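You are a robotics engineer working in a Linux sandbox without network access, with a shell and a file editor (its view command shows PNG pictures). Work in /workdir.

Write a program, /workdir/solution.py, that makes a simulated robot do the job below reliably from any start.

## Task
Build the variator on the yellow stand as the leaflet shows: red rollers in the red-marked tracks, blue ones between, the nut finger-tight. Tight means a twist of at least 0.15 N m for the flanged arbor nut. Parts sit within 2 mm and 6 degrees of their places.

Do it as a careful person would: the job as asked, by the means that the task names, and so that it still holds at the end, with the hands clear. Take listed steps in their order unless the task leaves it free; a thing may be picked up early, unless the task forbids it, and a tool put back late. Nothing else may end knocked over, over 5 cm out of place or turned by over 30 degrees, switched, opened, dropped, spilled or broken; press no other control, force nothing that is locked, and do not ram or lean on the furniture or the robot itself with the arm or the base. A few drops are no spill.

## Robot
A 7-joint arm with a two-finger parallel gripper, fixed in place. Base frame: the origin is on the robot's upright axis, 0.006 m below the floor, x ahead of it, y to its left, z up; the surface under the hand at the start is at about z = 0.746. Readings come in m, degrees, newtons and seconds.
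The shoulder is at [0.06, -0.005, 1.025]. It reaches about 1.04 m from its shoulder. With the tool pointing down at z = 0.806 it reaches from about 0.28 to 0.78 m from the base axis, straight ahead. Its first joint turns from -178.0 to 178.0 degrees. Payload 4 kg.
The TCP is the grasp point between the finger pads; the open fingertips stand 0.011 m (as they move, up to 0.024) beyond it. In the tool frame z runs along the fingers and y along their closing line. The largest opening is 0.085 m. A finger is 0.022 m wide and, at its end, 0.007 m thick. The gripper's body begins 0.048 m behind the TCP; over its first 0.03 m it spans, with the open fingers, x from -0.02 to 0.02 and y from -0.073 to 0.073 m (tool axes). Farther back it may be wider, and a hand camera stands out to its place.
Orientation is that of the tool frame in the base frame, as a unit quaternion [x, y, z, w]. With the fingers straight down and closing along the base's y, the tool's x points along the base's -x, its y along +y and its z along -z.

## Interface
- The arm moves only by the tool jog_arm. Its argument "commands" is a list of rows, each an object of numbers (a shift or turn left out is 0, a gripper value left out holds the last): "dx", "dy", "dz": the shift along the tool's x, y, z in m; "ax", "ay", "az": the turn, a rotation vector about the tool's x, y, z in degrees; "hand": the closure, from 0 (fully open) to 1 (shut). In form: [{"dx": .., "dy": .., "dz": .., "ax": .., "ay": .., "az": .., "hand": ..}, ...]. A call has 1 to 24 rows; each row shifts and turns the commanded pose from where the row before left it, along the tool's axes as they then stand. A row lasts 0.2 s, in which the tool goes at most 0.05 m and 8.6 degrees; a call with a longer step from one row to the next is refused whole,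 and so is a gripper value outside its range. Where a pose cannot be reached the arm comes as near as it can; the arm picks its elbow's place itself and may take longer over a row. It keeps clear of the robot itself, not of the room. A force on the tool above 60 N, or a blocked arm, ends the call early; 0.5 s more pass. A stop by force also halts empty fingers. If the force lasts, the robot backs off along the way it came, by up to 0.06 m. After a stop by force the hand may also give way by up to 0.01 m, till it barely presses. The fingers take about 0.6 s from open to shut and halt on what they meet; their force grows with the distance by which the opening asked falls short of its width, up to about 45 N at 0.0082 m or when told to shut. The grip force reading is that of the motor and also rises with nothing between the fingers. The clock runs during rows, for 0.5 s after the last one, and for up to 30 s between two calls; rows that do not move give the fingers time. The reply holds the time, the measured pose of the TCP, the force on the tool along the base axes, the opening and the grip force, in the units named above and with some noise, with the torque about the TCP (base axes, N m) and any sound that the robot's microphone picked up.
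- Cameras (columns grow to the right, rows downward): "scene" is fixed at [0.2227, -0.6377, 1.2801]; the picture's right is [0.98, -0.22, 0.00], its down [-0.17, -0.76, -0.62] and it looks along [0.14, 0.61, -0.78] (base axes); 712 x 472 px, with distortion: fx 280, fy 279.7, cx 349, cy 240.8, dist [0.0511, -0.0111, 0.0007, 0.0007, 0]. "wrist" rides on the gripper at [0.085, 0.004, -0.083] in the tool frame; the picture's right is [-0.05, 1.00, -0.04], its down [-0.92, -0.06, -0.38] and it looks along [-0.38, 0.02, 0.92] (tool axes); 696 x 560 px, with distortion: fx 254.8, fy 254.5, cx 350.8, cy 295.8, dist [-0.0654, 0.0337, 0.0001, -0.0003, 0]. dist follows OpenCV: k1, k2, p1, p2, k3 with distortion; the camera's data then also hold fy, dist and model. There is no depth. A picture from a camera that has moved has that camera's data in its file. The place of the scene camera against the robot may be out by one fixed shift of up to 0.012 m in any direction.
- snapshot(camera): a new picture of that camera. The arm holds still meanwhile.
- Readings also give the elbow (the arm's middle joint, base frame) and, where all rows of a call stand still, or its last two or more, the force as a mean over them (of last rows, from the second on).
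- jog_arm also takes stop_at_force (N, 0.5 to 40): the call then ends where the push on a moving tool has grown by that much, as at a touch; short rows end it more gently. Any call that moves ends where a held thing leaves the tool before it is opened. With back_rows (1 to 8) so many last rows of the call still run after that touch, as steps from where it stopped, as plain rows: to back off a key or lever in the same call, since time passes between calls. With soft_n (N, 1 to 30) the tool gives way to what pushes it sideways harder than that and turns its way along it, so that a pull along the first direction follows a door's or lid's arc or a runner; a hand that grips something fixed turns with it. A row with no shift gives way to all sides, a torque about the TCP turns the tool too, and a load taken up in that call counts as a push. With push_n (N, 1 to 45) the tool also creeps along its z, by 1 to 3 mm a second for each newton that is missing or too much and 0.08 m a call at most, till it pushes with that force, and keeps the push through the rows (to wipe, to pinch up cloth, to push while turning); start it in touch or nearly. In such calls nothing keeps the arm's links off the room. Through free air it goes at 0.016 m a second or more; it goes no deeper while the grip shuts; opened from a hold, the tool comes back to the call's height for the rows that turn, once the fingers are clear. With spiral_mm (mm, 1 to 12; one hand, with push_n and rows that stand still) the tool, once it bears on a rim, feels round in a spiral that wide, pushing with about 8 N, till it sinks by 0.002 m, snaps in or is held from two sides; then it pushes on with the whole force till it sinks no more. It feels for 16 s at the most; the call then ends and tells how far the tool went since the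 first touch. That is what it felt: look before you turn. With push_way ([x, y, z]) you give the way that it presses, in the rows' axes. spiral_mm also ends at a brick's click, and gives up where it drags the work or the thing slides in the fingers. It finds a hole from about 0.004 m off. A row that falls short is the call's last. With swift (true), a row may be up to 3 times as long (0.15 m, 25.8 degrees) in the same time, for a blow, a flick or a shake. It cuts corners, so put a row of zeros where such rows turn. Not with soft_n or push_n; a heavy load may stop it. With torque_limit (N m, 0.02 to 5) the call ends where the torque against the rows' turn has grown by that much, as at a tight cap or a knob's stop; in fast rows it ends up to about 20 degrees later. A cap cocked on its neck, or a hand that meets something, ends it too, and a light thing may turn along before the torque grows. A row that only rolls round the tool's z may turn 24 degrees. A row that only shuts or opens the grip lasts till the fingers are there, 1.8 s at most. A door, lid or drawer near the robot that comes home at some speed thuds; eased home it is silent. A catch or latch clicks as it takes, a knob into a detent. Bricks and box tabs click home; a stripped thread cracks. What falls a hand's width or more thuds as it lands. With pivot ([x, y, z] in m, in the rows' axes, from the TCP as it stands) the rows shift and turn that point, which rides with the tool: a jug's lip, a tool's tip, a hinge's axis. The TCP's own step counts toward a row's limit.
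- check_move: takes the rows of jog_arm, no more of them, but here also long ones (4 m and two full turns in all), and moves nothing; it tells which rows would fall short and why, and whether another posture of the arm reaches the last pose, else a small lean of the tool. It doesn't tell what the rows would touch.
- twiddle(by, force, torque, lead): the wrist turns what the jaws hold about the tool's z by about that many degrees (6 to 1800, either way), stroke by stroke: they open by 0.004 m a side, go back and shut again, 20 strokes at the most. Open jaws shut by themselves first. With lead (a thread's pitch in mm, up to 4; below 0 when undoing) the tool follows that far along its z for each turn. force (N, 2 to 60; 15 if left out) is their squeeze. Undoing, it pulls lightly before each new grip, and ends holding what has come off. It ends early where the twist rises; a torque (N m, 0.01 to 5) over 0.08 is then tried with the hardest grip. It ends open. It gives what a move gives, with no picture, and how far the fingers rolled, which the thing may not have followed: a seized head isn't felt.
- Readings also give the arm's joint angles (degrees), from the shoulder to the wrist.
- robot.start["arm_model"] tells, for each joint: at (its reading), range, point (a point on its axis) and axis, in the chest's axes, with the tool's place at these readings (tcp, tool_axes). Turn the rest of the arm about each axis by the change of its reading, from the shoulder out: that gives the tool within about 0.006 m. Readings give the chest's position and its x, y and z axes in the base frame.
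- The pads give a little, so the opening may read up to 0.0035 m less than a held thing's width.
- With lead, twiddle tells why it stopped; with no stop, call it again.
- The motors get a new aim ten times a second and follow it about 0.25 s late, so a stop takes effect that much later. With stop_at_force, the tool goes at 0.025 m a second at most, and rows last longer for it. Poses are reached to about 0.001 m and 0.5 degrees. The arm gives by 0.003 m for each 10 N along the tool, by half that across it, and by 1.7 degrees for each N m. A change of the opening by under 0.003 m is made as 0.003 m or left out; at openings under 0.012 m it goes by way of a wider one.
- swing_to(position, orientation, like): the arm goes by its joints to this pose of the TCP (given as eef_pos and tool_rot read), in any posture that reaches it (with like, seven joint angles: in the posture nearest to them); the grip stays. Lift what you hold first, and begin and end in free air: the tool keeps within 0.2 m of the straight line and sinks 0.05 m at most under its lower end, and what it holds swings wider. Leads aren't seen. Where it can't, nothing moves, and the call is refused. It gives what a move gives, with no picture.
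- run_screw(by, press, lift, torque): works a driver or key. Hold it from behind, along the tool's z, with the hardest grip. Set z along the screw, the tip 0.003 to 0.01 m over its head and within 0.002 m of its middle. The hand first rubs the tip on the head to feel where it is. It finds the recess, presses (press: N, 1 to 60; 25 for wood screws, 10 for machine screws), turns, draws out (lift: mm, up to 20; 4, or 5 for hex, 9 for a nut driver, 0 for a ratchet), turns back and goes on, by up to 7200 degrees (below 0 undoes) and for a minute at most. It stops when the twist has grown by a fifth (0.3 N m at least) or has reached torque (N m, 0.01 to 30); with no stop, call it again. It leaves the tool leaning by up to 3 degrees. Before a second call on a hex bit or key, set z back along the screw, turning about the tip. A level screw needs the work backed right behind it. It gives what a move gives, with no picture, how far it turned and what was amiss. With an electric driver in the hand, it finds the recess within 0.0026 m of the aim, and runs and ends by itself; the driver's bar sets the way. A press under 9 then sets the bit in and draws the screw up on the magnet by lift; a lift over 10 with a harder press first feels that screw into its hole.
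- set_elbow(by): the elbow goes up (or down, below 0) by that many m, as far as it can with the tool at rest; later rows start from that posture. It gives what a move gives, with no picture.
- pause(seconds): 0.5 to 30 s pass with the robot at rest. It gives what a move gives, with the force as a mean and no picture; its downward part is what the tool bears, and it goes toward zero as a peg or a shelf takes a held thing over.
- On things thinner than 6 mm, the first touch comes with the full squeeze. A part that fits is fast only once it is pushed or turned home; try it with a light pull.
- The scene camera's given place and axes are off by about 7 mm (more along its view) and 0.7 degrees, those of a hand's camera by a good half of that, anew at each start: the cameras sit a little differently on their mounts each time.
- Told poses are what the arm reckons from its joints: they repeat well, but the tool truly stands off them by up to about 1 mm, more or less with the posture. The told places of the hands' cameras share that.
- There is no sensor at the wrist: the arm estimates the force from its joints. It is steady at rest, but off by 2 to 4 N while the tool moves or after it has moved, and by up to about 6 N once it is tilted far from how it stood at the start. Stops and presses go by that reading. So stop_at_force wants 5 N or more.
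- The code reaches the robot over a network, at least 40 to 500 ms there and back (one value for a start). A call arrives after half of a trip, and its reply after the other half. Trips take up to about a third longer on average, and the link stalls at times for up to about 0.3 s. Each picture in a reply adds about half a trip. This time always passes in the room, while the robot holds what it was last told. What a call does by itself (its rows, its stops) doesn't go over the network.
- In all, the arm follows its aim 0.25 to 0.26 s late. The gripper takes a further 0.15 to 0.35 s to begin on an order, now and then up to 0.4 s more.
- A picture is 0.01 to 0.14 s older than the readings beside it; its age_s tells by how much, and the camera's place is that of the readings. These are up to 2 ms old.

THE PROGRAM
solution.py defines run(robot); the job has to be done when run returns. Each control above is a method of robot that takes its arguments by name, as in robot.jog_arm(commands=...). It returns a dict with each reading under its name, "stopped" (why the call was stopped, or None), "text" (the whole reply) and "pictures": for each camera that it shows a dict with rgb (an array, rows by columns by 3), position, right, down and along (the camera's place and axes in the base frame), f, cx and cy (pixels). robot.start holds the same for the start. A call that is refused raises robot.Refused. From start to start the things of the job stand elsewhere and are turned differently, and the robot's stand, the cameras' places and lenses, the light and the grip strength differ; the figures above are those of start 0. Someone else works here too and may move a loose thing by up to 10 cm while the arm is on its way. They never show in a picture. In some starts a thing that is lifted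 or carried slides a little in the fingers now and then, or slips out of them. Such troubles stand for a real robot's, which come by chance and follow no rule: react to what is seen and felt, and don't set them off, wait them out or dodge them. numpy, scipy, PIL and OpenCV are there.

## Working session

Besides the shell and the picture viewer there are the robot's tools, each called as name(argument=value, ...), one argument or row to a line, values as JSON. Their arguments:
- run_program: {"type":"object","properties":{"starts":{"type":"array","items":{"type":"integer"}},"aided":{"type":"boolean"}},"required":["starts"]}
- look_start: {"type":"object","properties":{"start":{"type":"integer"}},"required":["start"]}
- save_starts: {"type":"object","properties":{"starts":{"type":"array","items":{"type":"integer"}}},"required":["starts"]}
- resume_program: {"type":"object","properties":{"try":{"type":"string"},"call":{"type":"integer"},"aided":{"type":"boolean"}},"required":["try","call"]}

Start 0 reads:
time: 0.0
eef_pos: [0.5116, -0.1831, 1.0283]
tool_rot: [0.001, 1.0, 0.0, 0.0]
contact_force: [0.0, 0.0, 0.0]
moment: [0.0, 0.0, 0.0]
opening: 0.0852
finger_force: 0.0
joint angles: [2.6, 28.4, 41.0, 78.1, -18.5, 80.2, -142.0]
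elbow: [0.264, 0.002, 1.393]
chest position: [0.0, -0.0002, 1.0249]
chest axes: [[1.0, -0.0002, 0.0], [0.0002, 1.0, 0.0], [0.0, 0.0, 1.0]]
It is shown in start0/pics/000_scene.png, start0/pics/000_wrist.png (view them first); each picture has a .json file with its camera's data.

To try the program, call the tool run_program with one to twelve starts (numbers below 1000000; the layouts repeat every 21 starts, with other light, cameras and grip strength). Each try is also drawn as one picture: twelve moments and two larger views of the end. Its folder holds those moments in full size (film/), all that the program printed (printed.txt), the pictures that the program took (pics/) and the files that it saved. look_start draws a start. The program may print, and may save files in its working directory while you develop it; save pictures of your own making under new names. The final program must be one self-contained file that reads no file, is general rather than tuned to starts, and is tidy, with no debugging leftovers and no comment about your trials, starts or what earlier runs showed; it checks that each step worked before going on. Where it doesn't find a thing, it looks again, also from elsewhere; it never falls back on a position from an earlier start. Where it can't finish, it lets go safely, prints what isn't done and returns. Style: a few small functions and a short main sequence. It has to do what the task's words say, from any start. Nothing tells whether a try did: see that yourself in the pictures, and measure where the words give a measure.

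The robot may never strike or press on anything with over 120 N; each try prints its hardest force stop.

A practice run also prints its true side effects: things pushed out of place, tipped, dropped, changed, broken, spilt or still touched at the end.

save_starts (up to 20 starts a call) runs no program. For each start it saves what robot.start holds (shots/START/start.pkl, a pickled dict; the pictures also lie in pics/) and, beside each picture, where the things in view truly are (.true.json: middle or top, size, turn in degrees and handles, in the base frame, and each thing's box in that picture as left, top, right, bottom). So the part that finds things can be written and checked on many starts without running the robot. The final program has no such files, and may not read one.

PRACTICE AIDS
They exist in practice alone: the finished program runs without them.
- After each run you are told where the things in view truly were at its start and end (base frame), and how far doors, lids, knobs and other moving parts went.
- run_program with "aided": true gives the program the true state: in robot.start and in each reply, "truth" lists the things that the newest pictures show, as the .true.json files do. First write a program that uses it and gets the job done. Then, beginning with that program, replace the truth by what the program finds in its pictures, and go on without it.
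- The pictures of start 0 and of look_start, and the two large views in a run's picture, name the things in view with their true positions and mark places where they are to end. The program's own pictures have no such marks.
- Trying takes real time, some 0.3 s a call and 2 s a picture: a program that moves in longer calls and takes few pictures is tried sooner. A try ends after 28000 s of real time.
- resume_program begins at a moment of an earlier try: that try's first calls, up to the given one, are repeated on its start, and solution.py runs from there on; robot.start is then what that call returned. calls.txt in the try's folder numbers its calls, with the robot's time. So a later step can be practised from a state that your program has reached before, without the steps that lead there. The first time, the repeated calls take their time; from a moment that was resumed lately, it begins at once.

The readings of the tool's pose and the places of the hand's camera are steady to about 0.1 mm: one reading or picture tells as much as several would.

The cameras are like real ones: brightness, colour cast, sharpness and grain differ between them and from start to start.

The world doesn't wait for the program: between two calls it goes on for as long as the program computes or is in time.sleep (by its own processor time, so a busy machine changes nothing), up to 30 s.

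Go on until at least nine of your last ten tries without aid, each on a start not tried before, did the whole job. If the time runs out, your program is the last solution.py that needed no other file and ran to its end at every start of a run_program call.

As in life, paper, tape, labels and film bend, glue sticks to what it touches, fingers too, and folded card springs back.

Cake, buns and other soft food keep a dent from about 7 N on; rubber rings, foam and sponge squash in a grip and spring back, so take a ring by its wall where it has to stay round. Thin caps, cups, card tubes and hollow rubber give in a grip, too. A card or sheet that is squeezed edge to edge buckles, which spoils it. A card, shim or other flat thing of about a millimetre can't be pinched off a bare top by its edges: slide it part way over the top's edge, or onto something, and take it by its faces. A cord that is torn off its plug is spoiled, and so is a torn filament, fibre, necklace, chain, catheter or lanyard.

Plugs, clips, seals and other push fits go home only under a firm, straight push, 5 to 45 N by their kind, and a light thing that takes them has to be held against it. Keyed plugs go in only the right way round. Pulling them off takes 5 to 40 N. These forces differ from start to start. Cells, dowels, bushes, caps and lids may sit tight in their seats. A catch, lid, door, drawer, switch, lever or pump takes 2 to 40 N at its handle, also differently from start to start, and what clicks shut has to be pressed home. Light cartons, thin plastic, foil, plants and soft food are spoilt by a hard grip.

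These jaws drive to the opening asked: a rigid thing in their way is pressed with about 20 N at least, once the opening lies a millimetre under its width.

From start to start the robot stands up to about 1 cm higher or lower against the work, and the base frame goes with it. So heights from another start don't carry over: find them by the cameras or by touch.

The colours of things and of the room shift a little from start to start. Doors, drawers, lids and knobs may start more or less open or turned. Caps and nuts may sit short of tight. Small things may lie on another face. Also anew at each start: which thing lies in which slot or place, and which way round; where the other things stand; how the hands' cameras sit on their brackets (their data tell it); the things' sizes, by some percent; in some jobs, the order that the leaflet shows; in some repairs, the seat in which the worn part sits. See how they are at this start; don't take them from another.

```bash
cd /workdir && ls -laR . | head -50 && cat start0/pics/*.json
```

```text
.:
total 16
drwxr-xr-x  4 agent agent 4096 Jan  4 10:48 .
drwxr-xr-x 22 root  root  4096 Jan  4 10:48 ..
drwxr-xr-x  2 agent agent 4096 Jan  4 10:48 pics
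drwxr-xr-x  3 agent agent 4096 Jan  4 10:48 start0

./pics:
total 8
drwxr-xr-x 2 agent agent 4096 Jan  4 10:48 .
drwxr-xr-x 4 agent agent 4096 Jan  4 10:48 ..

./start0:
total 12
drwxr-xr-x 3 agent agent 4096 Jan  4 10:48 .
drwxr-xr-x 4 agent agent 4096 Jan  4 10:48 ..
drwxr-xr-x 2 agent agent 4096 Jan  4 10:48 pics

./start0/pics:
total 1096
drwxr-xr-x 2 agent agent   4096 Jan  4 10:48 .
drwxr-xr-x 3 agent agent   4096 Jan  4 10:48 ..
-rw-r--r-- 1 agent agent    277 Jan  1  1970 000_scene.json
-rw-r--r-- 1 agent agent 540944 Jan  1  1970 000_scene.png
-rw-r--r-- 1 agent agent    278 Jan  1  1970 000_wrist.json
-rw-r--r-- 1 agent agent 558859 Jan  1  1970 000_wrist.png
{"position": [0.2227, -0.6377, 1.2801], "right": [0.9761, -0.2172, 0.0], "down": [-0.1699, -0.7637, -0.6228], "along": [0.1353, 0.6079, -0.7824], "f": 280.0, "cx": 349.0, "cy": 240.8, "fy": 279.7, "dist": [0.0511, -0.0111, 0.0007, 0.0007, 0], "model": "radial", "age_s": 0.115}{"position": [0.4268, -0.1781, 1.1123], "right": [0.0522, 0.9977, 0.0436], "down": [0.9225, -0.0649, 0.3806], "along": [0.3825, 0.0204, -0.9237], "f": 254.8, "cx": 350.8, "cy": 295.8, "fy": 254.5, "dist": [-0.0654, 0.0337, 0.0001, -0.0003, 0], "model": "radial", "age_s": 0.024}
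```

View /workdir/start0/pics/000_scene.png

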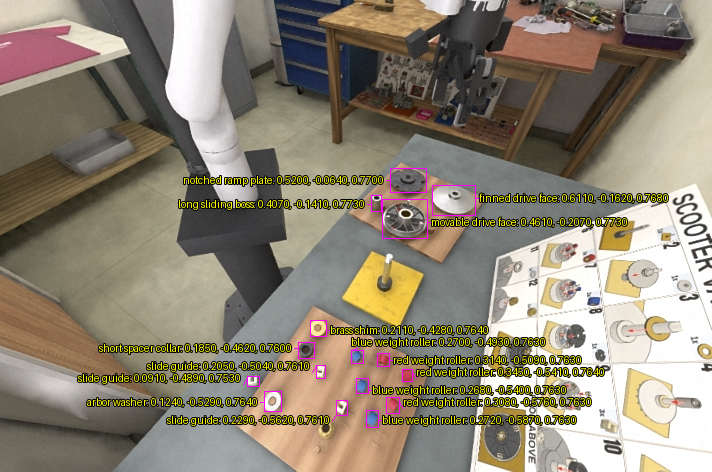

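View /workdir/start0/pics/000_wrist.png

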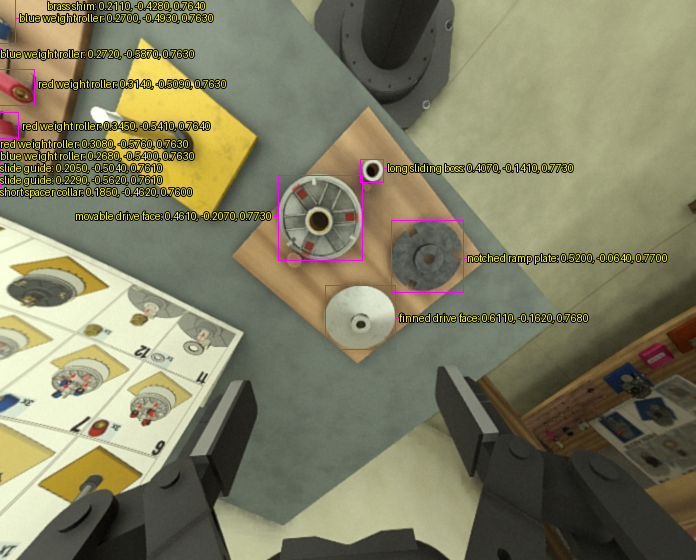

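save_starts(
  starts=[0,1,2,3,4,5,6,7,8,9,10,11,12,13,14,15,16,17,18,19],
)

```text
shots/0: start.pkl, pics/000_scene.true.json, pics/000_wrist.true.json
shots/1: start.pkl, pics/000_scene.true.json, pics/000_wrist.true.json
shots/2: start.pkl, pics/000_scene.true.json, pics/000_wrist.true.json
shots/3: start.pkl, pics/000_scene.true.json, pics/000_wrist.true.json
shots/4: start.pkl, pics/000_scene.true.json, pics/000_wrist.true.json
shots/5: start.pkl, pics/000_scene.true.json, pics/000_wrist.true.json
shots/6: start.pkl, pics/000_scene.true.json, pics/000_wrist.true.json
shots/7: start.pkl, pics/000_scene.true.json, pics/000_wrist.true.json
shots/8: start.pkl, pics/000_scene.true.json, pics/000_wrist.true.json
shots/9: start.pkl, pics/000_scene.true.json, pics/000_wrist.true.json
shots/10: start.pkl, pics/000_scene.true.json, pics/000_wrist.true.json
shots/11: start.pkl, pics/000_scene.true.json, pics/000_wrist.true.json
shots/12: start.pkl, pics/000_scene.true.json, pics/000_wrist.true.json
shots/13: start.pkl, pics/000_scene.true.json, pics/000_wrist.true.json
shots/14: start.pkl, pics/000_scene.true.json, pics/000_wrist.true.json
shots/15: start.pkl, pics/000_scene.true.json, pics/000_wrist.true.json
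shots/16: start.pkl, pics/000_scene.true.json, pics/000_wrist.true.json
shots/17: start.pkl, pics/000_scene.true.json, pics/000_wrist.true.json
shots/18: start.pkl, pics/000_scene.true.json, pics/000_wrist.true.json
shots/19: start.pkl, pics/000_scene.true.json, pics/000_wrist.true.json
```

look_start(
  start=1,
)

```text
time: 0.0
eef_pos: [0.3426, -0.3054, 1.0134]
tool_rot: [0.0, 1.0, 0.001, 0.0]
contact_force: [0.0, 0.0, 0.0]
moment: [0.0, 0.0, 0.0]
opening: 0.0853
finger_force: 0.1
joint angles: [-46.7, 16.6, 1.1, 92.9, -0.4, 70.6, -132.1]
elbow: [0.1378, -0.091, 1.4279]
chest position: [-0.0002, -0.0, 1.0247]
chest axes: [[1.0, 0.0001, 0.0], [-0.0001, 1.0, 0.0], [0.0, 0.0, 1.0]]
pictures: runs/002_start1/pics/000_scene.png, runs/002_start1/pics/000_wrist.png
```

```bash
cd /workdir && cat shots/0/pics/000_scene.true.json; echo; cat shots/0/pics/000_wrist.true.json; echo; ls shots/0/pics; python3 -c "
import pickle
d=pickle.load(open('shots/0/start.pkl','rb'))
for k,v in d.items():
    if k=='pictures':
        for c,p in v.items():
            print(c,{a:(b if a!='rgb' else b.shape) for a,b in p.items()})
    else: print(k,repr(v))
"; nproc; python3 -V; pip list 2>/dev/null
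```

```text
{"time_s": 0.0, "things": [{"name": "finned drive face", "centre": [0.611, -0.162, 0.768], "size": [0.108, 0.108, 0.028], "yaw": -175.0, "tilt": 0, "foot_top_z": [0.754, 0.782], "box": [432, 185, 475, 215]}, {"name": "brass shim", "centre": [0.211, -0.428, 0.764], "size": [0.031, 0.031, 0.001], "yaw": 21.0, "tilt": 0, "foot_top_z": [0.763, 0.765], "box": [310, 320, 326, 336]}, {"name": "long sliding boss", "centre": [0.407, -0.141, 0.773], "size": [0.023, 0.023, 0.038], "yaw": 40.0, "tilt": 0, "foot_top_z": [0.754, 0.792], "box": [371, 195, 381, 211]}, {"name": "movable drive face", "centre": [0.461, -0.207, 0.773], "size": [0.108, 0.108, 0.038], "yaw": -179.0, "tilt": 0, "foot_top_z": [0.754, 0.792], "box": [382, 199, 427, 238]}, {"name": "red weight roller", "centre": [0.345, -0.541, 0.764], "size": [0.017, 0.014, 0.017], "yaw": -105.0, "tilt": 2, "foot_top_z": [0.755, 0.773], "box": [402, 369, 412, 381]}, {"name": "blue weight roller", "centre": [0.272, -0.587, 0.763], "size": [0.017, 0.014, 0.017], "yaw": -134.0, "tilt": 0, "foot_top_z": [0.754, 0.772], "box": [366, 410, 378, 427]}, {"name": "red weight roller", "centre": [0.308, -0.576, 0.763], "size": [0.017, 0.014, 0.017], "yaw": 38.0, "tilt": 0, "foot_top_z": [0.755, 0.772], "box": [386, 397, 399, 413]}, {"name": "blue weight roller", "centre": [0.268, -0.54, 0.763], "size": [0.017, 0.014, 0.017], "yaw": -131.0, "tilt": 0, "foot_top_z": [0.754, 0.772], "box": [356, 378, 368, 393]}, {"name": "red weight roller", "centre": [0.314, -0.509, 0.763], "size": [0.017, 0.014, 0.017], "yaw": -40.0, "tilt": 0, "foot_top_z": [0.754, 0.772], "box": [377, 353, 389, 366]}, {"name": "blue weight roller", "centre": [0.27, -0.493, 0.763], "size": [0.017, 0.014, 0.017], "yaw": 38.0, "tilt": 0, "foot_top_z": [0.754, 0.772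], "box": [351, 350, 363, 363]}, {"name": "notched ramp plate", "centre": [0.52, -0.064, 0.77], "size": [0.1, 0.1, 0.012], "yaw": -29.0, "tilt": 0, "foot_top_z": [0.764, 0.776], "box": [390, 168, 426, 192]}, {"name": "slide guide", "centre": [0.091, -0.489, 0.753], "size": [0.011, 0.015, 0.014], "yaw": 83.0, "tilt": 0, "foot_top_z": [0.746, 0.759], "box": [247, 376, 259, 386]}, {"name": "slide guide", "centre": [0.205, -0.504, 0.761], "size": [0.011, 0.015, 0.014], "yaw": 156.0, "tilt": 0, "foot_top_z": [0.754, 0.768], "box": [316, 365, 325, 378]}, {"name": "slide guide", "centre": [0.229, -0.562, 0.761], "size": [0.011, 0.015, 0.014], "yaw": 139.0, "tilt": 0, "foot_top_z": [0.754, 0.768], "box": [336, 400, 347, 415]}, {"name": "short spacer collar", "centre": [0.185, -0.462, 0.76], "size": [0.025, 0.025, 0.012], "yaw": 17.0, "tilt": 0, "foot_top_z": [0.754, 0.766], "box": [298, 342, 314, 358]}, {"name": "arbor washer", "centre": [0.124, -0.529, 0.764], "size": [0.027, 0.027, 0.002], "yaw": -117.0, "tilt": 0, "foot_top_z": [0.763, 0.765], "box": [264, 391, 281, 411]}]}
{"time_s": 0.0, "things": [{"name": "finned drive face", "centre": [0.611, -0.162, 0.768], "size": [0.108, 0.108, 0.028], "yaw": -175.0, "tilt": 0, "foot_top_z": [0.754, 0.782], "box": [325, 285, 395, 349]}, {"name": "brass shim", "centre": [0.211, -0.428, 0.764], "size": [0.031, 0.031, 0.001], "yaw": 21.0, "tilt": 0, "foot_top_z": [0.763, 0.765], "box": [-44, -160, 43, -53]}, {"name": "long sliding boss", "centre": [0.407, -0.141, 0.773], "size": [0.023, 0.023, 0.038], "yaw": 40.0, "tilt": 0, "foot_top_z": [0.754, 0.792], "box": [360, 159, 383, 182]}, {"name": "movable drive face", "centre": [0.461, -0.207, 0.773], "size": [0.108, 0.108, 0.038], "yaw": -179.0, "tilt": 0, "foot_top_z": [0.754, 0.792], "box":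 [278, 175, 362, 260]}, {"name": "red weight roller", "centre": [0.345, -0.541, 0.764], "size": [0.017, 0.014, 0.017], "yaw": -105.0, "tilt": 2, "foot_top_z": [0.755, 0.773], "box": [-23, 112, 18, 138]}, {"name": "blue weight roller", "centre": [0.272, -0.587, 0.763], "size": [0.017, 0.014, 0.017], "yaw": -134.0, "tilt": 0, "foot_top_z": [0.754, 0.772], "box": [-246, -55, -138, 18]}, {"name": "red weight roller", "centre": [0.308, -0.576, 0.763], "size": [0.017, 0.014, 0.017], "yaw": 38.0, "tilt": 0, "foot_top_z": [0.755, 0.772], "box": [-131, 42, -60, 88]}, {"name": "blue weight roller", "centre": [0.268, -0.54, 0.763], "size": [0.017, 0.014, 0.017], "yaw": -131.0, "tilt": 0, "foot_top_z": [0.754, 0.772], "box": [-139, -35, -61, 25]}, {"name": "red weight roller", "centre": [0.314, -0.509, 0.763], "size": [0.017, 0.014, 0.017], "yaw": -40.0, "tilt": 0, "foot_top_z": [0.754, 0.772], "box": [-13, 69, 34, 105]}, {"name": "blue weight roller", "centre": [0.27, -0.493, 0.763], "size": [0.017, 0.014, 0.017], "yaw": 38.0, "tilt": 0, "foot_top_z": [0.754, 0.772], "box": [-45, -8, 15, 43]}, {"name": "notched ramp plate", "centre": [0.52, -0.064, 0.77], "size": [0.1, 0.1, 0.012], "yaw": -29.0, "tilt": 0, "foot_top_z": [0.764, 0.776], "box": [391, 220, 463, 292]}, {"name": "slide guide", "centre": [0.091, -0.489, 0.753], "size": [0.011, 0.015, 0.014], "yaw": 83.0, "tilt": 0, "foot_top_z": [0.746, 0.759]}, {"name": "slide guide", "centre": [0.205, -0.504, 0.761], "size": [0.011, 0.015, 0.014], "yaw": 156.0, "tilt": 0, "foot_top_z": [0.754, 0.768], "box": [-240, -236, -110, -119]}, {"name": "slide guide", "centre": [0.229, -0.562, 0.761], "size": [0.011, 0.015, 0.014], "yaw": 139.0, "tilt": 0, "foot_top_z": [0.754, 0.768], "box": [-328, -192, -180, -79]}, {"name": "short spacer collar",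 "centre": [0.185, -0.462, 0.76], "size": [0.025, 0.025, 0.012], "yaw": 17.0, "tilt": 0, "foot_top_z": [0.754, 0.766], "box": [-155, -225, -47, -136]}, {"name": "arbor washer", "centre": [0.124, -0.529, 0.764], "size": [0.027, 0.027, 0.002], "yaw": -117.0, "tilt": 0, "foot_top_z": [0.763, 0.765]}]}
000_scene.json
000_scene.png
000_scene.true.json
000_wrist.json
000_wrist.png
000_wrist.true.json
stopped None
text 'time: 0.0\neef_pos: [0.5116, -0.1831, 1.0283]\ntool_rot: [0.001, 1.0, 0.0, 0.0]\ncontact_force: [0.0, 0.0, 0.0]\nmoment: [0.0, 0.0, 0.0]\nopening: 0.0852\nfinger_force: 0.0\njoint angles: [2.6, 28.4, 41.0, 78.1, -18.5, 80.2, -142.0]\nelbow: [0.264, 0.002, 1.393]\nchest position: [0.0, -0.0002, 1.0249]\nchest axes: [[1.0, -0.0002, 0.0], [0.0002, 1.0, 0.0], [0.0, 0.0, 1.0]]'
time 0.0
eef_pos [0.5116, -0.1831, 1.0283]
tool_rot [0.001, 1.0, 0.0, 0.0]
contact_force [0.0, 0.0, 0.0]
moment [0.0, 0.0, 0.0]
opening 0.0852
finger_force 0.0
joint angles [2.6, 28.4, 41.0, 78.1, -18.5, 80.2, -142.0]
elbow [0.264, 0.002, 1.393]
chest position [0.0, -0.0002, 1.0249]
chest axes [[1.0, -0.0002, 0.0], [0.0002, 1.0, 0.0], [0.0, 0.0, 1.0]]
scene {'position': array([ 0.2227, -0.6377,  1.2801]), 'right': array([ 0.9761, -0.2172,  0.    ]), 'down': array([-0.1699, -0.7637, -0.6228]), 'along': array([ 0.1353,  0.6079, -0.7824]), 'f': 280.0, 'cx': 349.0, 'cy': 240.8, 'fy': 279.7, 'dist': array([ 0.0511, -0.0111,  0.0007,  0.0007,  0.    ]), 'model': 'radial', 'age_s': 0.115, 'rgb': (472, 712, 3)}
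wrist {'position': array([ 0.4268, -0.1781,  1.1123]), 'right': array([0.0522, 0.9977, 0.0436]), 'down': array([ 0.9225, -0.0649,  0.3806]), 'along': array([ 0.3825,  0.0204, -0.9237]), 'f': 254.8, 'cx': 350.8, 'cy': 295.8, 'fy': 254.5, 'dist': array([-0.0654,  0.0337,  0.0001, -0.0003,  0.    ]), 'model': 'radial', 'age_s': 0.024, 'rgb': (560, 696, 3)}
arm_model {'at': [2.64, 28.37, 41.04, 78.11, -18.49, 80.25, -142.01], 'range': [[-175.0, 175.0], [-126.0, 126.0], [-175.0, 175.0], [2.0, 145.0], [-175.0, 175.0], [-117.0, 117.0], [-175.0, 175.0]], 'point': [[0.06, 0.0, -0.1284], [0.0602, -0.0054, 0.0], [0.1604, -0.0071, 0.1851], [0.2637, 0.0024, 0.3682], [0.429, -0.1192, 0.3309], [0.5113, -0.1834, 0.313], [0.5114, -0.1832, 0.1455]], 'axis': [[0.0, 0.0, 1.0], [-0.046, 0.9989, 0.0], [-0.4747, -0.0219, -0.8799], [0.5424, 0.7801, -0.312], [-0.7761, 0.6074, 0.1694], [0.6164, 0.7875, 0.0005], [-0.0002, -0.0005, 1.0]], 'slides': [False, False, False, False, False, False, False], 'tcp': [0.5115, -0.1831, 0.0035], 'tool_axes': [[-1.0, 0.0012, -0.0002], [0.0012, 1.0, 0.0005], [0.0002, 0.0005, -1.0]]}
2
Python 3.13.15
```

View /workdir/runs/002_start1/pics/000_scene.png

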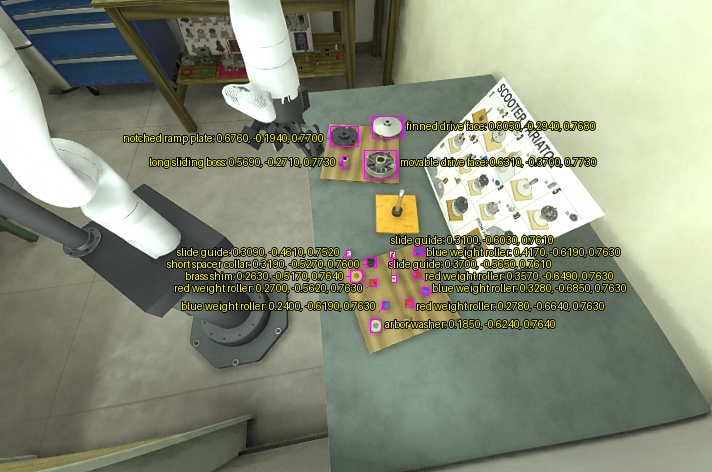

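View /workdir/runs/002_start1/pics/000_wrist.png

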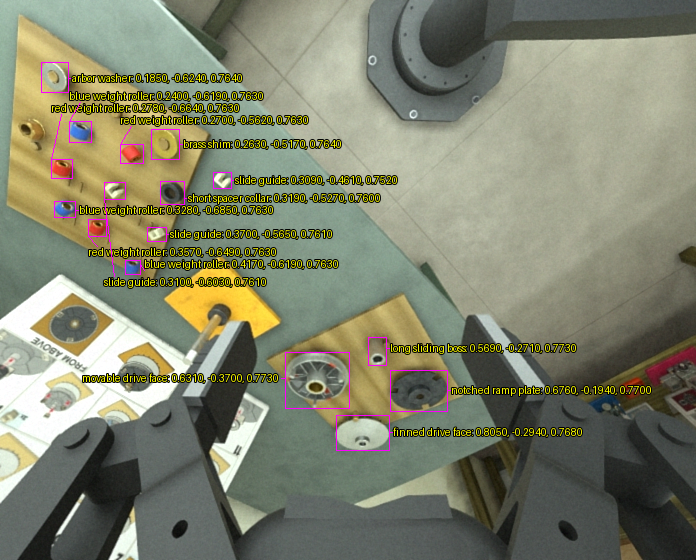

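```bash
cd /workdir && mkdir -p tmp && cat > tmp/mont.py <<'E'
import pickle,cv2,numpy as np,json
for cam in ['scene','wrist']:
    for k in range(0,20,4):
        ims=[]
        for s in range(k,k+4):
            d=pickle.load(open(f'shots/{s}/start.pkl','rb'))
            im=d['pictures'][cam]['rgb'][:,:,::-1].copy()
            cv2.putText(im,str(s),(5,25),0,0.8,(0,0,255),2)
            ims.append(im)
        cv2.imwrite(f'tmp/m_{cam}_{k}.png',np.vstack([np.hstack(ims[:2]),np.hstack(ims[2:])]))
from scipy.spatial.transform import Rotation as R
np.set_printoptions(precision=3,suppress=True,linewidth=200)
for s in range(20):
    d=pickle.load(open(f'shots/{s}/start.pkl','rb'))
    w=d['pictures']['wrist'];sc=d['pictures']['scene']
    Rm=R.from_quat(d['tool_rot']).as_matrix()
    print(s,d['eef_pos'],'wcam',Rm.T@(w['position']-d['eef_pos']),Rm.T@w['along'],w['f'],w['rgb'].shape,'| scene',sc['position'],sc['f'],sc['rgb'].shape, d['chest position'])
E
python3 tmp/mont.py
```

```text
0 [0.5116, -0.1831, 1.0283] wcam [ 0.085  0.005 -0.084] [-0.382  0.021  0.924] 254.8 (560, 696, 3) | scene [ 0.223 -0.638  1.28 ] 280.0 (472, 712, 3) [0.0, -0.0002, 1.0249]
1 [0.3426, -0.3054, 1.0134] wcam [ 0.076 -0.001 -0.078] [-0.438 -0.051  0.897] 267.6 (560, 696, 3) | scene [ 0.058 -0.645  1.438] 265.1 (472, 712, 3) [-0.0002, -0.0, 1.0247]
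2 [0.4552, -0.0814, 1.0488] wcam [ 0.081  0.003 -0.08 ] [-0.506 -0.021  0.863] 247.0 (560, 696, 3) | scene [ 0.231 -0.645  1.434] 248.7 (472, 712, 3) [0.0001, -0.0001, 1.0249]
3 [0.1257, -0.4431, 1.0157] wcam [ 0.082 -0.004 -0.08 ] [-0.395  0.067  0.916] 249.6 (560, 696, 3) | scene [0.398 0.632 1.291] 279.2 (472, 712, 3) [0.0, 0.0002, 1.0249]
4 [0.3543, -0.2933, 1.0328] wcam [ 0.083  0.003 -0.084] [-0.406 -0.025  0.913] 256.4 (560, 696, 3) | scene [0.22  0.63  1.278] 357.2 (472, 712, 3) [0.0002, 0.0, 1.0249]
5 [0.4985, -0.2165, 1.0089] wcam [ 0.079 -0.002 -0.082] [-0.441 -0.002  0.897] 304.2 (560, 696, 3) | scene [ 0.062 -0.496  1.282] 293.0 (472, 712, 3) [0.0, -0.0001, 1.0249]
6 [0.337, -0.2506, 1.0229] wcam [ 0.082 -0.003 -0.083] [-0.469  0.04   0.883] 320.5 (560, 696, 3) | scene [0.219 0.631 1.285] 340.0 (472, 712, 3) [0.0, -0.0, 1.0248]
7 [0.3961, -0.3008, 1.0141] wcam [ 0.086 -0.003 -0.085] [-0.407  0.053  0.912] 226.0 (560, 696, 3) | scene [ 0.223 -0.645  1.279] 236.6 (472, 712, 3) [-0.0, 0.0001, 1.0246]
8 [0.2814, -0.422, 0.9964] wcam [ 0.083  0.005 -0.083] [-0.463  0.031  0.886] 272.2 (560, 696, 3) | scene [ 0.398 -0.647  1.43 ] 316.8 (472, 712, 3) [0.0001, -0.0001, 1.0248]
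9 [0.5179, -0.12, 1.0307] wcam [ 0.086  0.    -0.084] [-0.431 -0.024  0.902] 311.6 (560, 696, 3) | scene [0.41  0.487 1.277] 309.9 (472, 712, 3) [-0.0001, 0.0, 1.0248]
10 [0.4403, -0.3185, 1.0405] wcam [ 0.084  0.006 -0.082] [-0.432 -0.063  0.9  ] 203.0 (560, 696, 3) | scene [0.225 0.486 1.431] 327.7 (472, 712, 3) [-0.0, 0.0001, 1.0247]
11 [0.4887, -0.2371, 1.0132] wcam [ 0.082 -0.001 -0.083] [-0.455 -0.052  0.889] 209.3 (560, 696, 3) | scene [0.228 0.488 1.432] 325.6 (472, 712, 3) [0.0002, -0.0, 1.0246]
12 [0.449, -0.0973, 1.0809] wcam [ 0.077  0.004 -0.08 ] [-0.469 -0.039  0.883] 221.6 (560, 696, 3) | scene [0.222 0.481 1.283] 352.5 (472, 712, 3) [0.0, -0.0001, 1.025]
13 [0.4604, -0.2046, 1.0499] wcam [ 0.081 -0.004 -0.084] [-0.359  0.014  0.933] 242.1 (560, 696, 3) | scene [ 0.06  -0.645  1.434] 282.2 (472, 712, 3) [0.0, 0.0001, 1.0248]
14 [0.5161, -0.1705, 1.0012] wcam [ 0.085  0.002 -0.084] [-0.423  0.04   0.905] 259.9 (560, 696, 3) | scene [ 0.221 -0.641  1.424] 294.3 (472, 712, 3) [-0.0, 0.0, 1.0248]
15 [0.5051, -0.2003, 1.0084] wcam [ 0.086  0.006 -0.085] [-0.377  0.018  0.926] 205.2 (560, 696, 3) | scene [0.23  0.486 1.283] 300.9 (472, 712, 3) [0.0001, -0.0002, 1.025]
16 [0.1374, -0.4094, 1.0299] wcam [ 0.078  0.002 -0.079] [-0.469  0.011  0.883] 203.4 (560, 696, 3) | scene [0.227 0.635 1.28 ] 286.6 (472, 712, 3) [0.0001, 0.0, 1.0248]
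17 [0.3517, -0.2961, 1.0463] wcam [ 0.082 -0.002 -0.085] [-0.427 -0.061  0.902] 233.0 (560, 696, 3) | scene [0.407 0.634 1.284] 373.0 (472, 712, 3) [0.0001, 0.0, 1.0248]
18 [0.4852, -0.2136, 1.0119] wcam [ 0.08   0.005 -0.082] [-0.402 -0.051  0.914] 227.6 (560, 696, 3) | scene [0.217 0.634 1.282] 321.6 (472, 712, 3) [-0.0, -0.0001, 1.0248]
19 [0.4138, -0.3521, 0.9871] wcam [ 0.08  -0.003 -0.082] [-0.473 -0.021  0.881] 237.4 (560, 696, 3) | scene [0.407 0.632 1.288] 361.3 (472, 712, 3) [-0.0001, -0.0002, 1.0247]
```

View /workdir/tmp/m_scene_0.png

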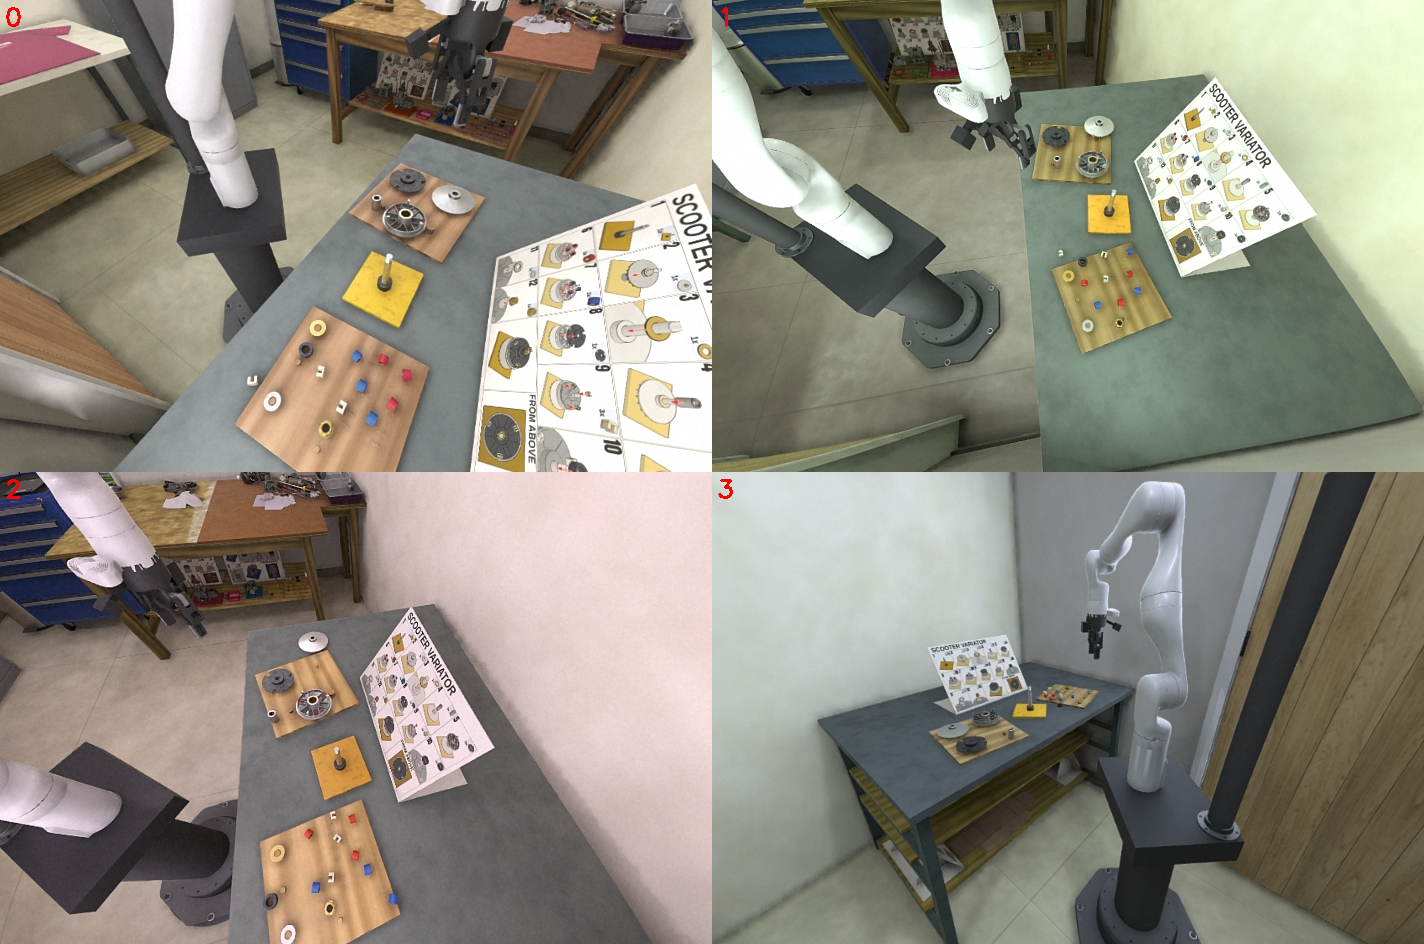

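```bash
cd /workdir && cat > tmp/lay.py <<'E'
import json,numpy as np
for s in range(20):
    th={}
    L=[]
    for c in ['scene','wrist']:
        for t in json.load(open(f'shots/{s}/pics/000_{c}.true.json'))['things']:
            key=(t['name'],tuple(t.get('centre',t.get('top',[]))))
            if key not in th: th[key]=t
    print('start',s, len(th))
    seen=set()
    out=[]
    for (n,c),t in sorted(th.items()):
        extra={k:v for k,v in t.items() if k not in('name','centre','size','yaw','tilt','foot_top_z','box')}
        nm=''.join(w[0] for w in n.split())
        if n not in seen or t['tilt']>5 or extra:
            out.append(f"{nm}{[round(x*1000) for x in c]}s{[round(x*1000) for x in t['size']]}"+(f" t{t['tilt']}" if t['tilt']>2 else '')+(str(extra) if extra else ''))
        seen.add(n)
    print('  ',' | '.join(out).replace(', ',','))
E
python3 tmp/lay.py
```

```text
start 0 16
   aw[124,-529,764]s[27,27,2] | bwr[268,-540,763]s[17,14,17] | bs[211,-428,764]s[31,31,1] | fdf[611,-162,768]s[108,108,28] | lsb[407,-141,773]s[23,23,38] | mdf[461,-207,773]s[108,108,38] | nrp[520,-64,770]s[100,100,12] | rwr[308,-576,763]s[17,14,17] | ssc[185,-462,760]s[25,25,12] | sg[91,-489,753]s[11,15,14]
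start 1 16
   aw[185,-624,764]s[27,27,2] | bwr[240,-619,763]s[17,13,17] | bs[263,-517,764]s[31,31,1] | fdf[805,-294,768]s[107,107,28] | lsb[569,-271,773]s[23,23,37] | mdf[631,-370,773]s[107,107,37] | nrp[676,-194,770]s[99,99,12] | rwr[270,-562,763]s[17,13,17] | ssc[319,-527,760]s[25,25,11] | sg[309,-461,752]s[11,15,13]
start 2 16
   aw[79,-546,759]s[28,28,2] | bwr[160,-555,758]s[18,14,18] | bs[174,-446,759]s[32,32,1] | fdf[788,-136,755]s[112,112,29] | lsb[445,-222,769]s[24,24,39] | mdf[539,-302,769]s[112,112,39] | nrp[568,-141,766]s[103,103,13] | rwr[234,-487,758]s[18,14,18] | ssc[103,-484,755]s[26,26,12] | sg[188,-576,756]s[11,16,14]
start 3 16
   aw[81,-665,769]s[28,28,2] | bwr[174,-611,768]s[18,14,18] | bs[150,-546,768]s[32,32,1] | fdf[672,-317,773]s[111,111,29] | lsb[455,-255,778]s[24,24,39] | mdf[562,-395,778]s[111,111,39] | nrp[587,-209,775]s[103,103,13] | rwr[267,-641,768]s[18,14,18] | ssc[244,-537,756]s[26,26,12] | sg[231,-628,766]s[11,16,14]
start 4 16
   aw[96,-597,752]s[28,28,2] | bwr[261,-602,751]s[17,14,17] | bs[196,-505,752]s[32,32,1] | fdf[733,-237,757]s[111,111,29] | lsb[498,-245,762]s[24,24,39] | mdf[550,-362,762]s[111,111,39] | nrp[579,-108,758]s[102,102,13] | rwr[190,-652,751]s[17,14,17] | ssc[361,-586,739]s[26,26,12] | sg[111,-554,749]s[11,16,14]
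start 5 16
   aw[204,-602,765]s[26,26,2] | bwr[304,-618,764]s[16,13,16] | bs[270,-494,765]s[30,30,1] | fdf[803,-171,767]s[103,103,27] t7 | lsb[550,-248,774]s[22,22,36] | mdf[645,-283,774]s[103,103,36] | nrp[613,-111,771]s[96,96,12] | rwr[361,-589,764]s[16,13,16] | ssc[266,-604,762]s[24,24,11] | sg[273,-410,754]s[11,15,13]
start 6 16
   bwr[235,-684,760]s[17,14,17] | bs[202,-533,761]s[32,32,1] | fdf[695,-235,766]s[111,111,29] | fan[172,-621,758]s[24,24,13] | lsb[427,-203,771]s[24,24,39] | mdf[456,-316,771]s[111,111,39] | nrp[539,-145,768]s[102,102,13] | rwr[132,-579,760]s[17,14,17] | rwr[311,-763,749]s[17,14,17] t90 | ssc[243,-735,757]s[26,26,12] | sg[175,-578,758]s[11,16,14]
start 7 16
   aw[76,-671,766]s[26,26,2] | bwr[233,-662,765]s[16,13,16] | bs[166,-579,766]s[30,30,1] | fdf[677,-282,769]s[104,104,27] t8 | lsb[417,-362,775]s[22,22,36] | mdf[532,-399,775]s[104,104,36] | nrp[500,-226,772]s[96,96,12] | rwr[170,-699,765]s[16,13,16] | ssc[245,-615,763]s[24,24,11] | sg[149,-650,764]s[11,15,13]
start 8 16
   aw[24,-578,759]s[27,27,2] | bwr[87,-507,758]s[17,14,17] | bs[128,-491,759]s[31,31,1] | fdf[621,-275,763]s[110,110,28] | lsb[319,-250,768]s[24,24,38] | mdf[445,-361,768]s[110,110,38] | nrp[479,-177,765]s[102,102,13] | rwr[146,-641,758]s[17,14,17] | ssc[56,-673,755]s[26,26,12] | sg[147,-608,756]s[11,16,14]
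start 9 16
   aw[279,-520,758]s[28,28,2] | bwr[377,-531,757]s[17,14,17] | bs[359,-410,758]s[31,31,1] | fdf[755,-100,763]s[110,110,29] | lsb[574,-131,768]s[24,24,38] | mdf[664,-198,768]s[110,110,38] | nrp[652,-12,765]s[102,102,13] | rwr[303,-439,757]s[17,14,17] | ssc[336,-577,754]s[26,26,12] | sg[344,-381,755]s[11,16,14]
start 10 16
   aw[188,-693,754]s[28,28,2] | bwr[311,-697,753]s[17,14,17] | bs[232,-565,753]s[31,31,1] | fdf[709,-230,758]s[110,110,28] | lsb[542,-240,763]s[24,24,38] | mdf[621,-331,763]s[110,110,38] | nrp[603,-146,760]s[102,102,13] | rwr[296,-587,753]s[17,14,17] | ssc[272,-614,750]s[26,26,12] | sg[351,-711,751]s[11,16,14]
start 11 16
   aw[234,-531,754]s[27,27,2] | bwr[306,-540,753]s[17,14,17] | bs[320,-427,754]s[31,31,1] | fdf[777,-103,759]s[110,110,28] | lsb[527,-161,764]s[23,23,38] | mdf[624,-224,764]s[110,110,38] | nrp[613,-39,761]s[101,101,13] | rwr[362,-584,753]s[17,14,17] | ssc[279,-503,750]s[25,25,12] | sg[355,-686,751]s[11,16,14]
start 12 16
   aw[145,-614,759]s[28,28,2] | bwr[184,-663,758]s[18,14,18] | bs[251,-525,759]s[32,32,1] | fdf[738,-315,764]s[112,112,29] | lsb[554,-347,769]s[24,24,39] | mdf[633,-402,769]s[112,112,39] | nrp[645,-214,765]s[103,103,13] | rwr[191,-618,758]s[18,14,18] | ssc[167,-572,755]s[26,26,12] | sg[267,-657,756]s[11,16,14]
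start 13 16
   aw[148,-628,758]s[26,26,2] | bwr[273,-675,757]s[16,13,16] | bs[236,-536,758]s[30,30,1] | fdf[694,-225,762]s[103,103,27] | lsb[504,-221,767]s[22,22,36] | mdf[616,-324,767]s[103,103,36] | nrp[591,-150,764]s[96,96,12] | rwr[277,-733,757]s[16,13,16] | ssc[230,-626,755]s[24,24,11] | sg[179,-507,747]s[11,15,13]
start 14 16
   aw[31,-614,750]s[26,26,2] | bwr[154,-704,749]s[17,13,17] | bs[121,-519,750]s[30,30,1] | fdf[675,-373,752]s[105,105,27] t7 | lsb[463,-216,759]s[23,23,37] | mdf[474,-369,759]s[105,105,37] | nrp[553,-209,756]s[98,98,12] | rwr[174,-653,749]s[17,13,17] | ssc[86,-631,746]s[24,24,11] | sg[126,-480,747]s[11,15,13]
start 15 16
   aw[366,-412,762]s[26,26,2] | bwr[483,-404,761]s[16,13,16] | bs[396,-287,762]s[30,30,1] | fdf[603,252,766]s[104,104,27] | lsb[361,73,771]s[22,22,36] | mdf[536,99,771]s[104,104,36] | nrp[416,229,768]s[96,96,12] | rwr[425,-435,761]s[16,13,16] | ssc[489,-465,758]s[24,24,11] | sg[439,-245,751]s[11,15,13]
start 16 16
   aw[197,-518,759]s[26,26,2] | bwr[206,-450,758]s[17,13,17] | bs[277,-416,759]s[30,30,1] | fdf[789,-233,762]s[106,106,27] t8 | fan[273,-613,756]s[23,23,12] | lsb[553,-105,768]s[23,23,37] | mdf[609,-229,768]s[106,106,37] | nrp[688,-69,765]s[98,98,12] | rwr[269,-485,758]s[17,13,17] | ssc[237,-466,756]s[25,25,11] | sg[325,-392,748]s[11,15,13]
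start 17 16
   aw[117,-560,762]s[28,28,2] | bwr[249,-620,761]s[17,14,17] | bs[219,-469,762]s[32,32,1] | fdf[691,-147,765]s[111,111,29] t8 | lsb[423,-218,771]s[24,24,39] | mdf[540,-274,771]s[111,111,39] | nrp[503,-90,768]s[102,102,13] | rwr[260,-686,761]s[17,14,17] | ssc[155,-666,758]s[26,26,12] | sg[148,-594,759]s[11,16,14]
start 18 16
   aw[267,-565,761]s[26,26,2] | bwr[282,-622,760]s[16,13,16] | bs[356,-472,761]s[30,30,1] | fdf[797,-194,765]s[104,104,27] | lsb[655,-220,770]s[22,22,36] | mdf[719,-294,770]s[104,104,36] | nrp[693,-120,767]s[96,96,12] | rwr[323,-599,760]s[16,13,16] | ssc[349,-690,757]s[24,24,11] | sg[385,-421,750]s[11,15,13]
start 19 16
   aw[114,-509,763]s[28,28,2] | bwr[241,-517,762]s[18,14,18] | bs[211,-411,763]s[32,32,1] | fdf[704,-120,767]s[112,112,29] | lsb[413,-126,772]s[24,24,39] | mdf[533,-212,772]s[112,112,39] | nrp[550,-24,769]s[103,103,13] | rwr[226,-566,762]s[18,14,18] | ssc[136,-427,756]s[26,26,12] t38 | sg[258,-703,751]s[11,16,14]
```

View /workdir/tmp/m_wrist_4.png

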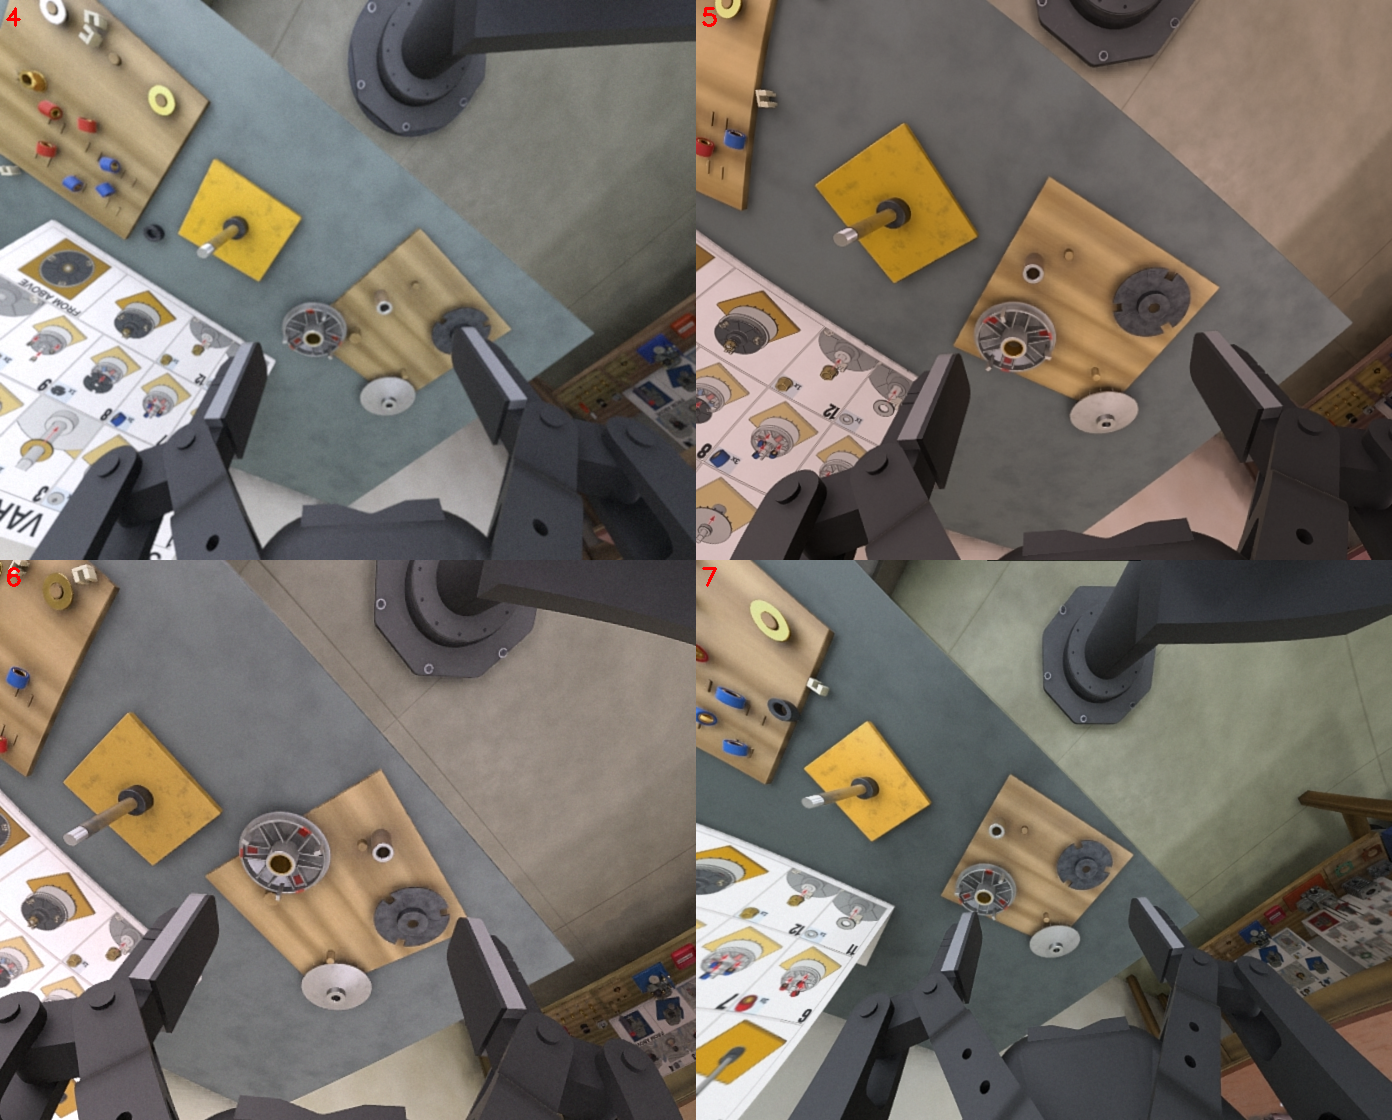

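```bash
cd /workdir && mkdir -p dev && cat > dev/base.py <<'E'
import numpy as np, cv2, pickle, time
from scipy.spatial.transform import Rotation as Rot
np.set_printoptions(precision=4,suppress=True,linewidth=200)

class Cam:
    def __init__(s,p):
        s.rgb=p.get('rgb'); s.pos=np.array(p['position'],float)
        M=np.array([p['right'],p['down'],p['along']],float)
        u,_,v=np.linalg.svd(M); s.R=u@v
        s.K=np.array([[p['f'],0,p['cx']],[0,p.get('fy',p['f']),p['cy']],[0,0,1.]])
        s.dist=np.array(p.get('dist',np.zeros(5)),float)
    def project(s,P):
        P=np.asarray(P,float); c=(P-s.pos)@s.R.T
        z=np.maximum(c[...,2],1e-4); x=c[...,0]/z; y=c[...,1]/z
        k1,k2,p1,p2,k3=s.dist; r=np.minimum(x*x+y*y,9)
        g=1+k1*r+k2*r*r+k3*r**3
        xd=x*g+2*p1*x*y+p2*(r+2*x*x); yd=y*g+p1*(r+2*y*y)+2*p2*x*y
        return np.stack([s.K[0,0]*xd+s.K[0,2],s.K[1,1]*yd+s.K[1,2]],-1)
    def ray(s,uv):
        uv=np.asarray(uv,float)
        n=cv2.undistortPointsIter(uv.reshape(-1,1,2),s.K,s.dist,None,None,(3,50,1e-9)).reshape(-1,2) if hasattr(cv2,'undistortPointsIter') else cv2.undistortPoints(uv.reshape(-1,1,2),s.K,s.dist,criteria=(3,50,1e-9)).reshape(-1,2)
        d=np.c_[n,np.ones(len(n))]@s.R
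        return (d/np.linalg.norm(d,axis=1,keepdims=True)).reshape(uv.shape[:-1]+(3,))
    def on_plane(s,uv,z):
        d=s.ray(uv); return s.pos+d*((z-s.pos[2])/d[...,2])[...,None]

def down(yaw):
    return Rot.from_euler('z',yaw,degrees=True).as_matrix()@np.diag([-1.,1,-1])

class Arm:
    def __init__(s,robot):
        s.r=robot; s.last=robot.start; s.log=[]; s.n=0
        s.take(robot.start)
        pics=robot.start.get('pictures') or {}
        c=Cam(pics['wrist']) if 'wrist' in pics else s.snap()
        s.cam_t=s.R.T@(c.pos-s.p); s.cam_R=c.R@s.R
    def take(s,rep):
        s.last=rep
        if 'eef_pos' in rep:
            s.p=np.array(rep['eef_pos']); s.R=Rot.from_quat(rep['tool_rot']).as_matrix()
        return rep
    def rows(s,p,R,step=0.045,turn=8,hand=None):
        rv=Rot.from_matrix(s.R.T@R).as_rotvec(degrees=True); d=np.array(p)-s.p
        n=int(max(1,np.ceil(np.linalg.norm(d)/step),np.ceil(np.linalg.norm(rv)/turn)))
        out=[];Rc=s.R
        for i in range(n):
            t=Rc.T@d/n; a=rv/n
            row=dict(zip(('dx','dy','dz','ax','ay','az'),map(float,[*t,*a])))
            if hand is not None: row['hand']=hand
            out.append(row); Rc=Rc@Rot.from_rotvec(a,degrees=True).as_matrix()
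        return out
    def go(s,p,R=None,step=0.045,turn=8,hand=None,**k):
        R=s.R if R is None else R
        rows=s.rows(p,R,step,turn,hand)
        for i in range(0,len(rows),24):
            rep=s.take(s.r.jog_arm(commands=rows[i:i+24],**k))
            if rep['stopped']: print('stopped',rep['stopped']); break
        return rep
    def snap(s,name=None,cam='wrist'):
        rep=s.take(s.r.snapshot(camera=cam)); p=rep['pictures'][cam]
        if name:
            q=dict(p); q['tcp']=s.p; q['R']=s.R; q['opening']=rep.get('opening')
            pickle.dump(q,open(f'{name}.pkl','wb'))
        return Cam(p)
    def look(s,target,dist,R):
        """TCP position so that the camera's axis meets target at dist"""
        a=R@s.cam_R[2]
        return np.array(target)-a*dist-R@s.cam_t
E
cat > tmp/t.py <<'E'
import sys; sys.path.insert(0,'dev')
from base import *
print(cv2.__version__)
d=pickle.load(open('shots/0/start.pkl','rb'))
s=Cam(d['pictures']['scene']);w=Cam(d['pictures']['wrist'])
print(s.on_plane([[385,287],[497,257],[475,470]],0.755))
print(w.on_plane([[243,335],[0,215],[183,135]],0.75))
E
python3 tmp/t.py
```

```text
4.12.0
[[ 0.3606 -0.3682  0.755 ]
 [ 0.6299 -0.348   0.755 ]
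 [ 0.3976 -0.6748  0.755 ]]
[[ 0.6336 -0.3491  0.75  ]
 [ 0.433  -0.6137  0.75  ]
 [ 0.35   -0.3636  0.75  ]]
```

```bash
cd /workdir && cat > dev/ex1.py <<'E'
def run(robot):
    a=Arm(robot)
    yaw=-36
    n=np.array([np.cos(np.radians(yaw)),np.sin(np.radians(yaw)),0]); e=np.array([-n[1],n[0],0])
    base=np.array([0.51,-0.514,0.75])
    R=Rot.from_rotvec(-35*e,degrees=True).as_matrix()@down(yaw)
    print(R)
    up=n*np.cos(np.radians(55))+np.array([0,0,np.sin(np.radians(55))])
    c=base+0.14*up
    r=a.go(c-R[:,2]*0.30-R@a.cam_t,R); print(r['text'])
    a.snap('leaf0')
    i=1
    for h in (0.2,0.11):
        for s in ((-0.13,0,0.13) if h==0.2 else (0.13,0,-0.13)):
            c=base+h*up+s*e
            r=a.go(c-R[:,2]*0.19-R@a.cam_t,R); print(r['text'])
            a.snap(f'leaf{i}'); i+=1
    print({k:v for k,v in r.items() if k not in('pictures','text')}, r['pictures'].keys())
E
cat dev/base.py dev/ex1.py > solution.py
```

```text
(no output)
```

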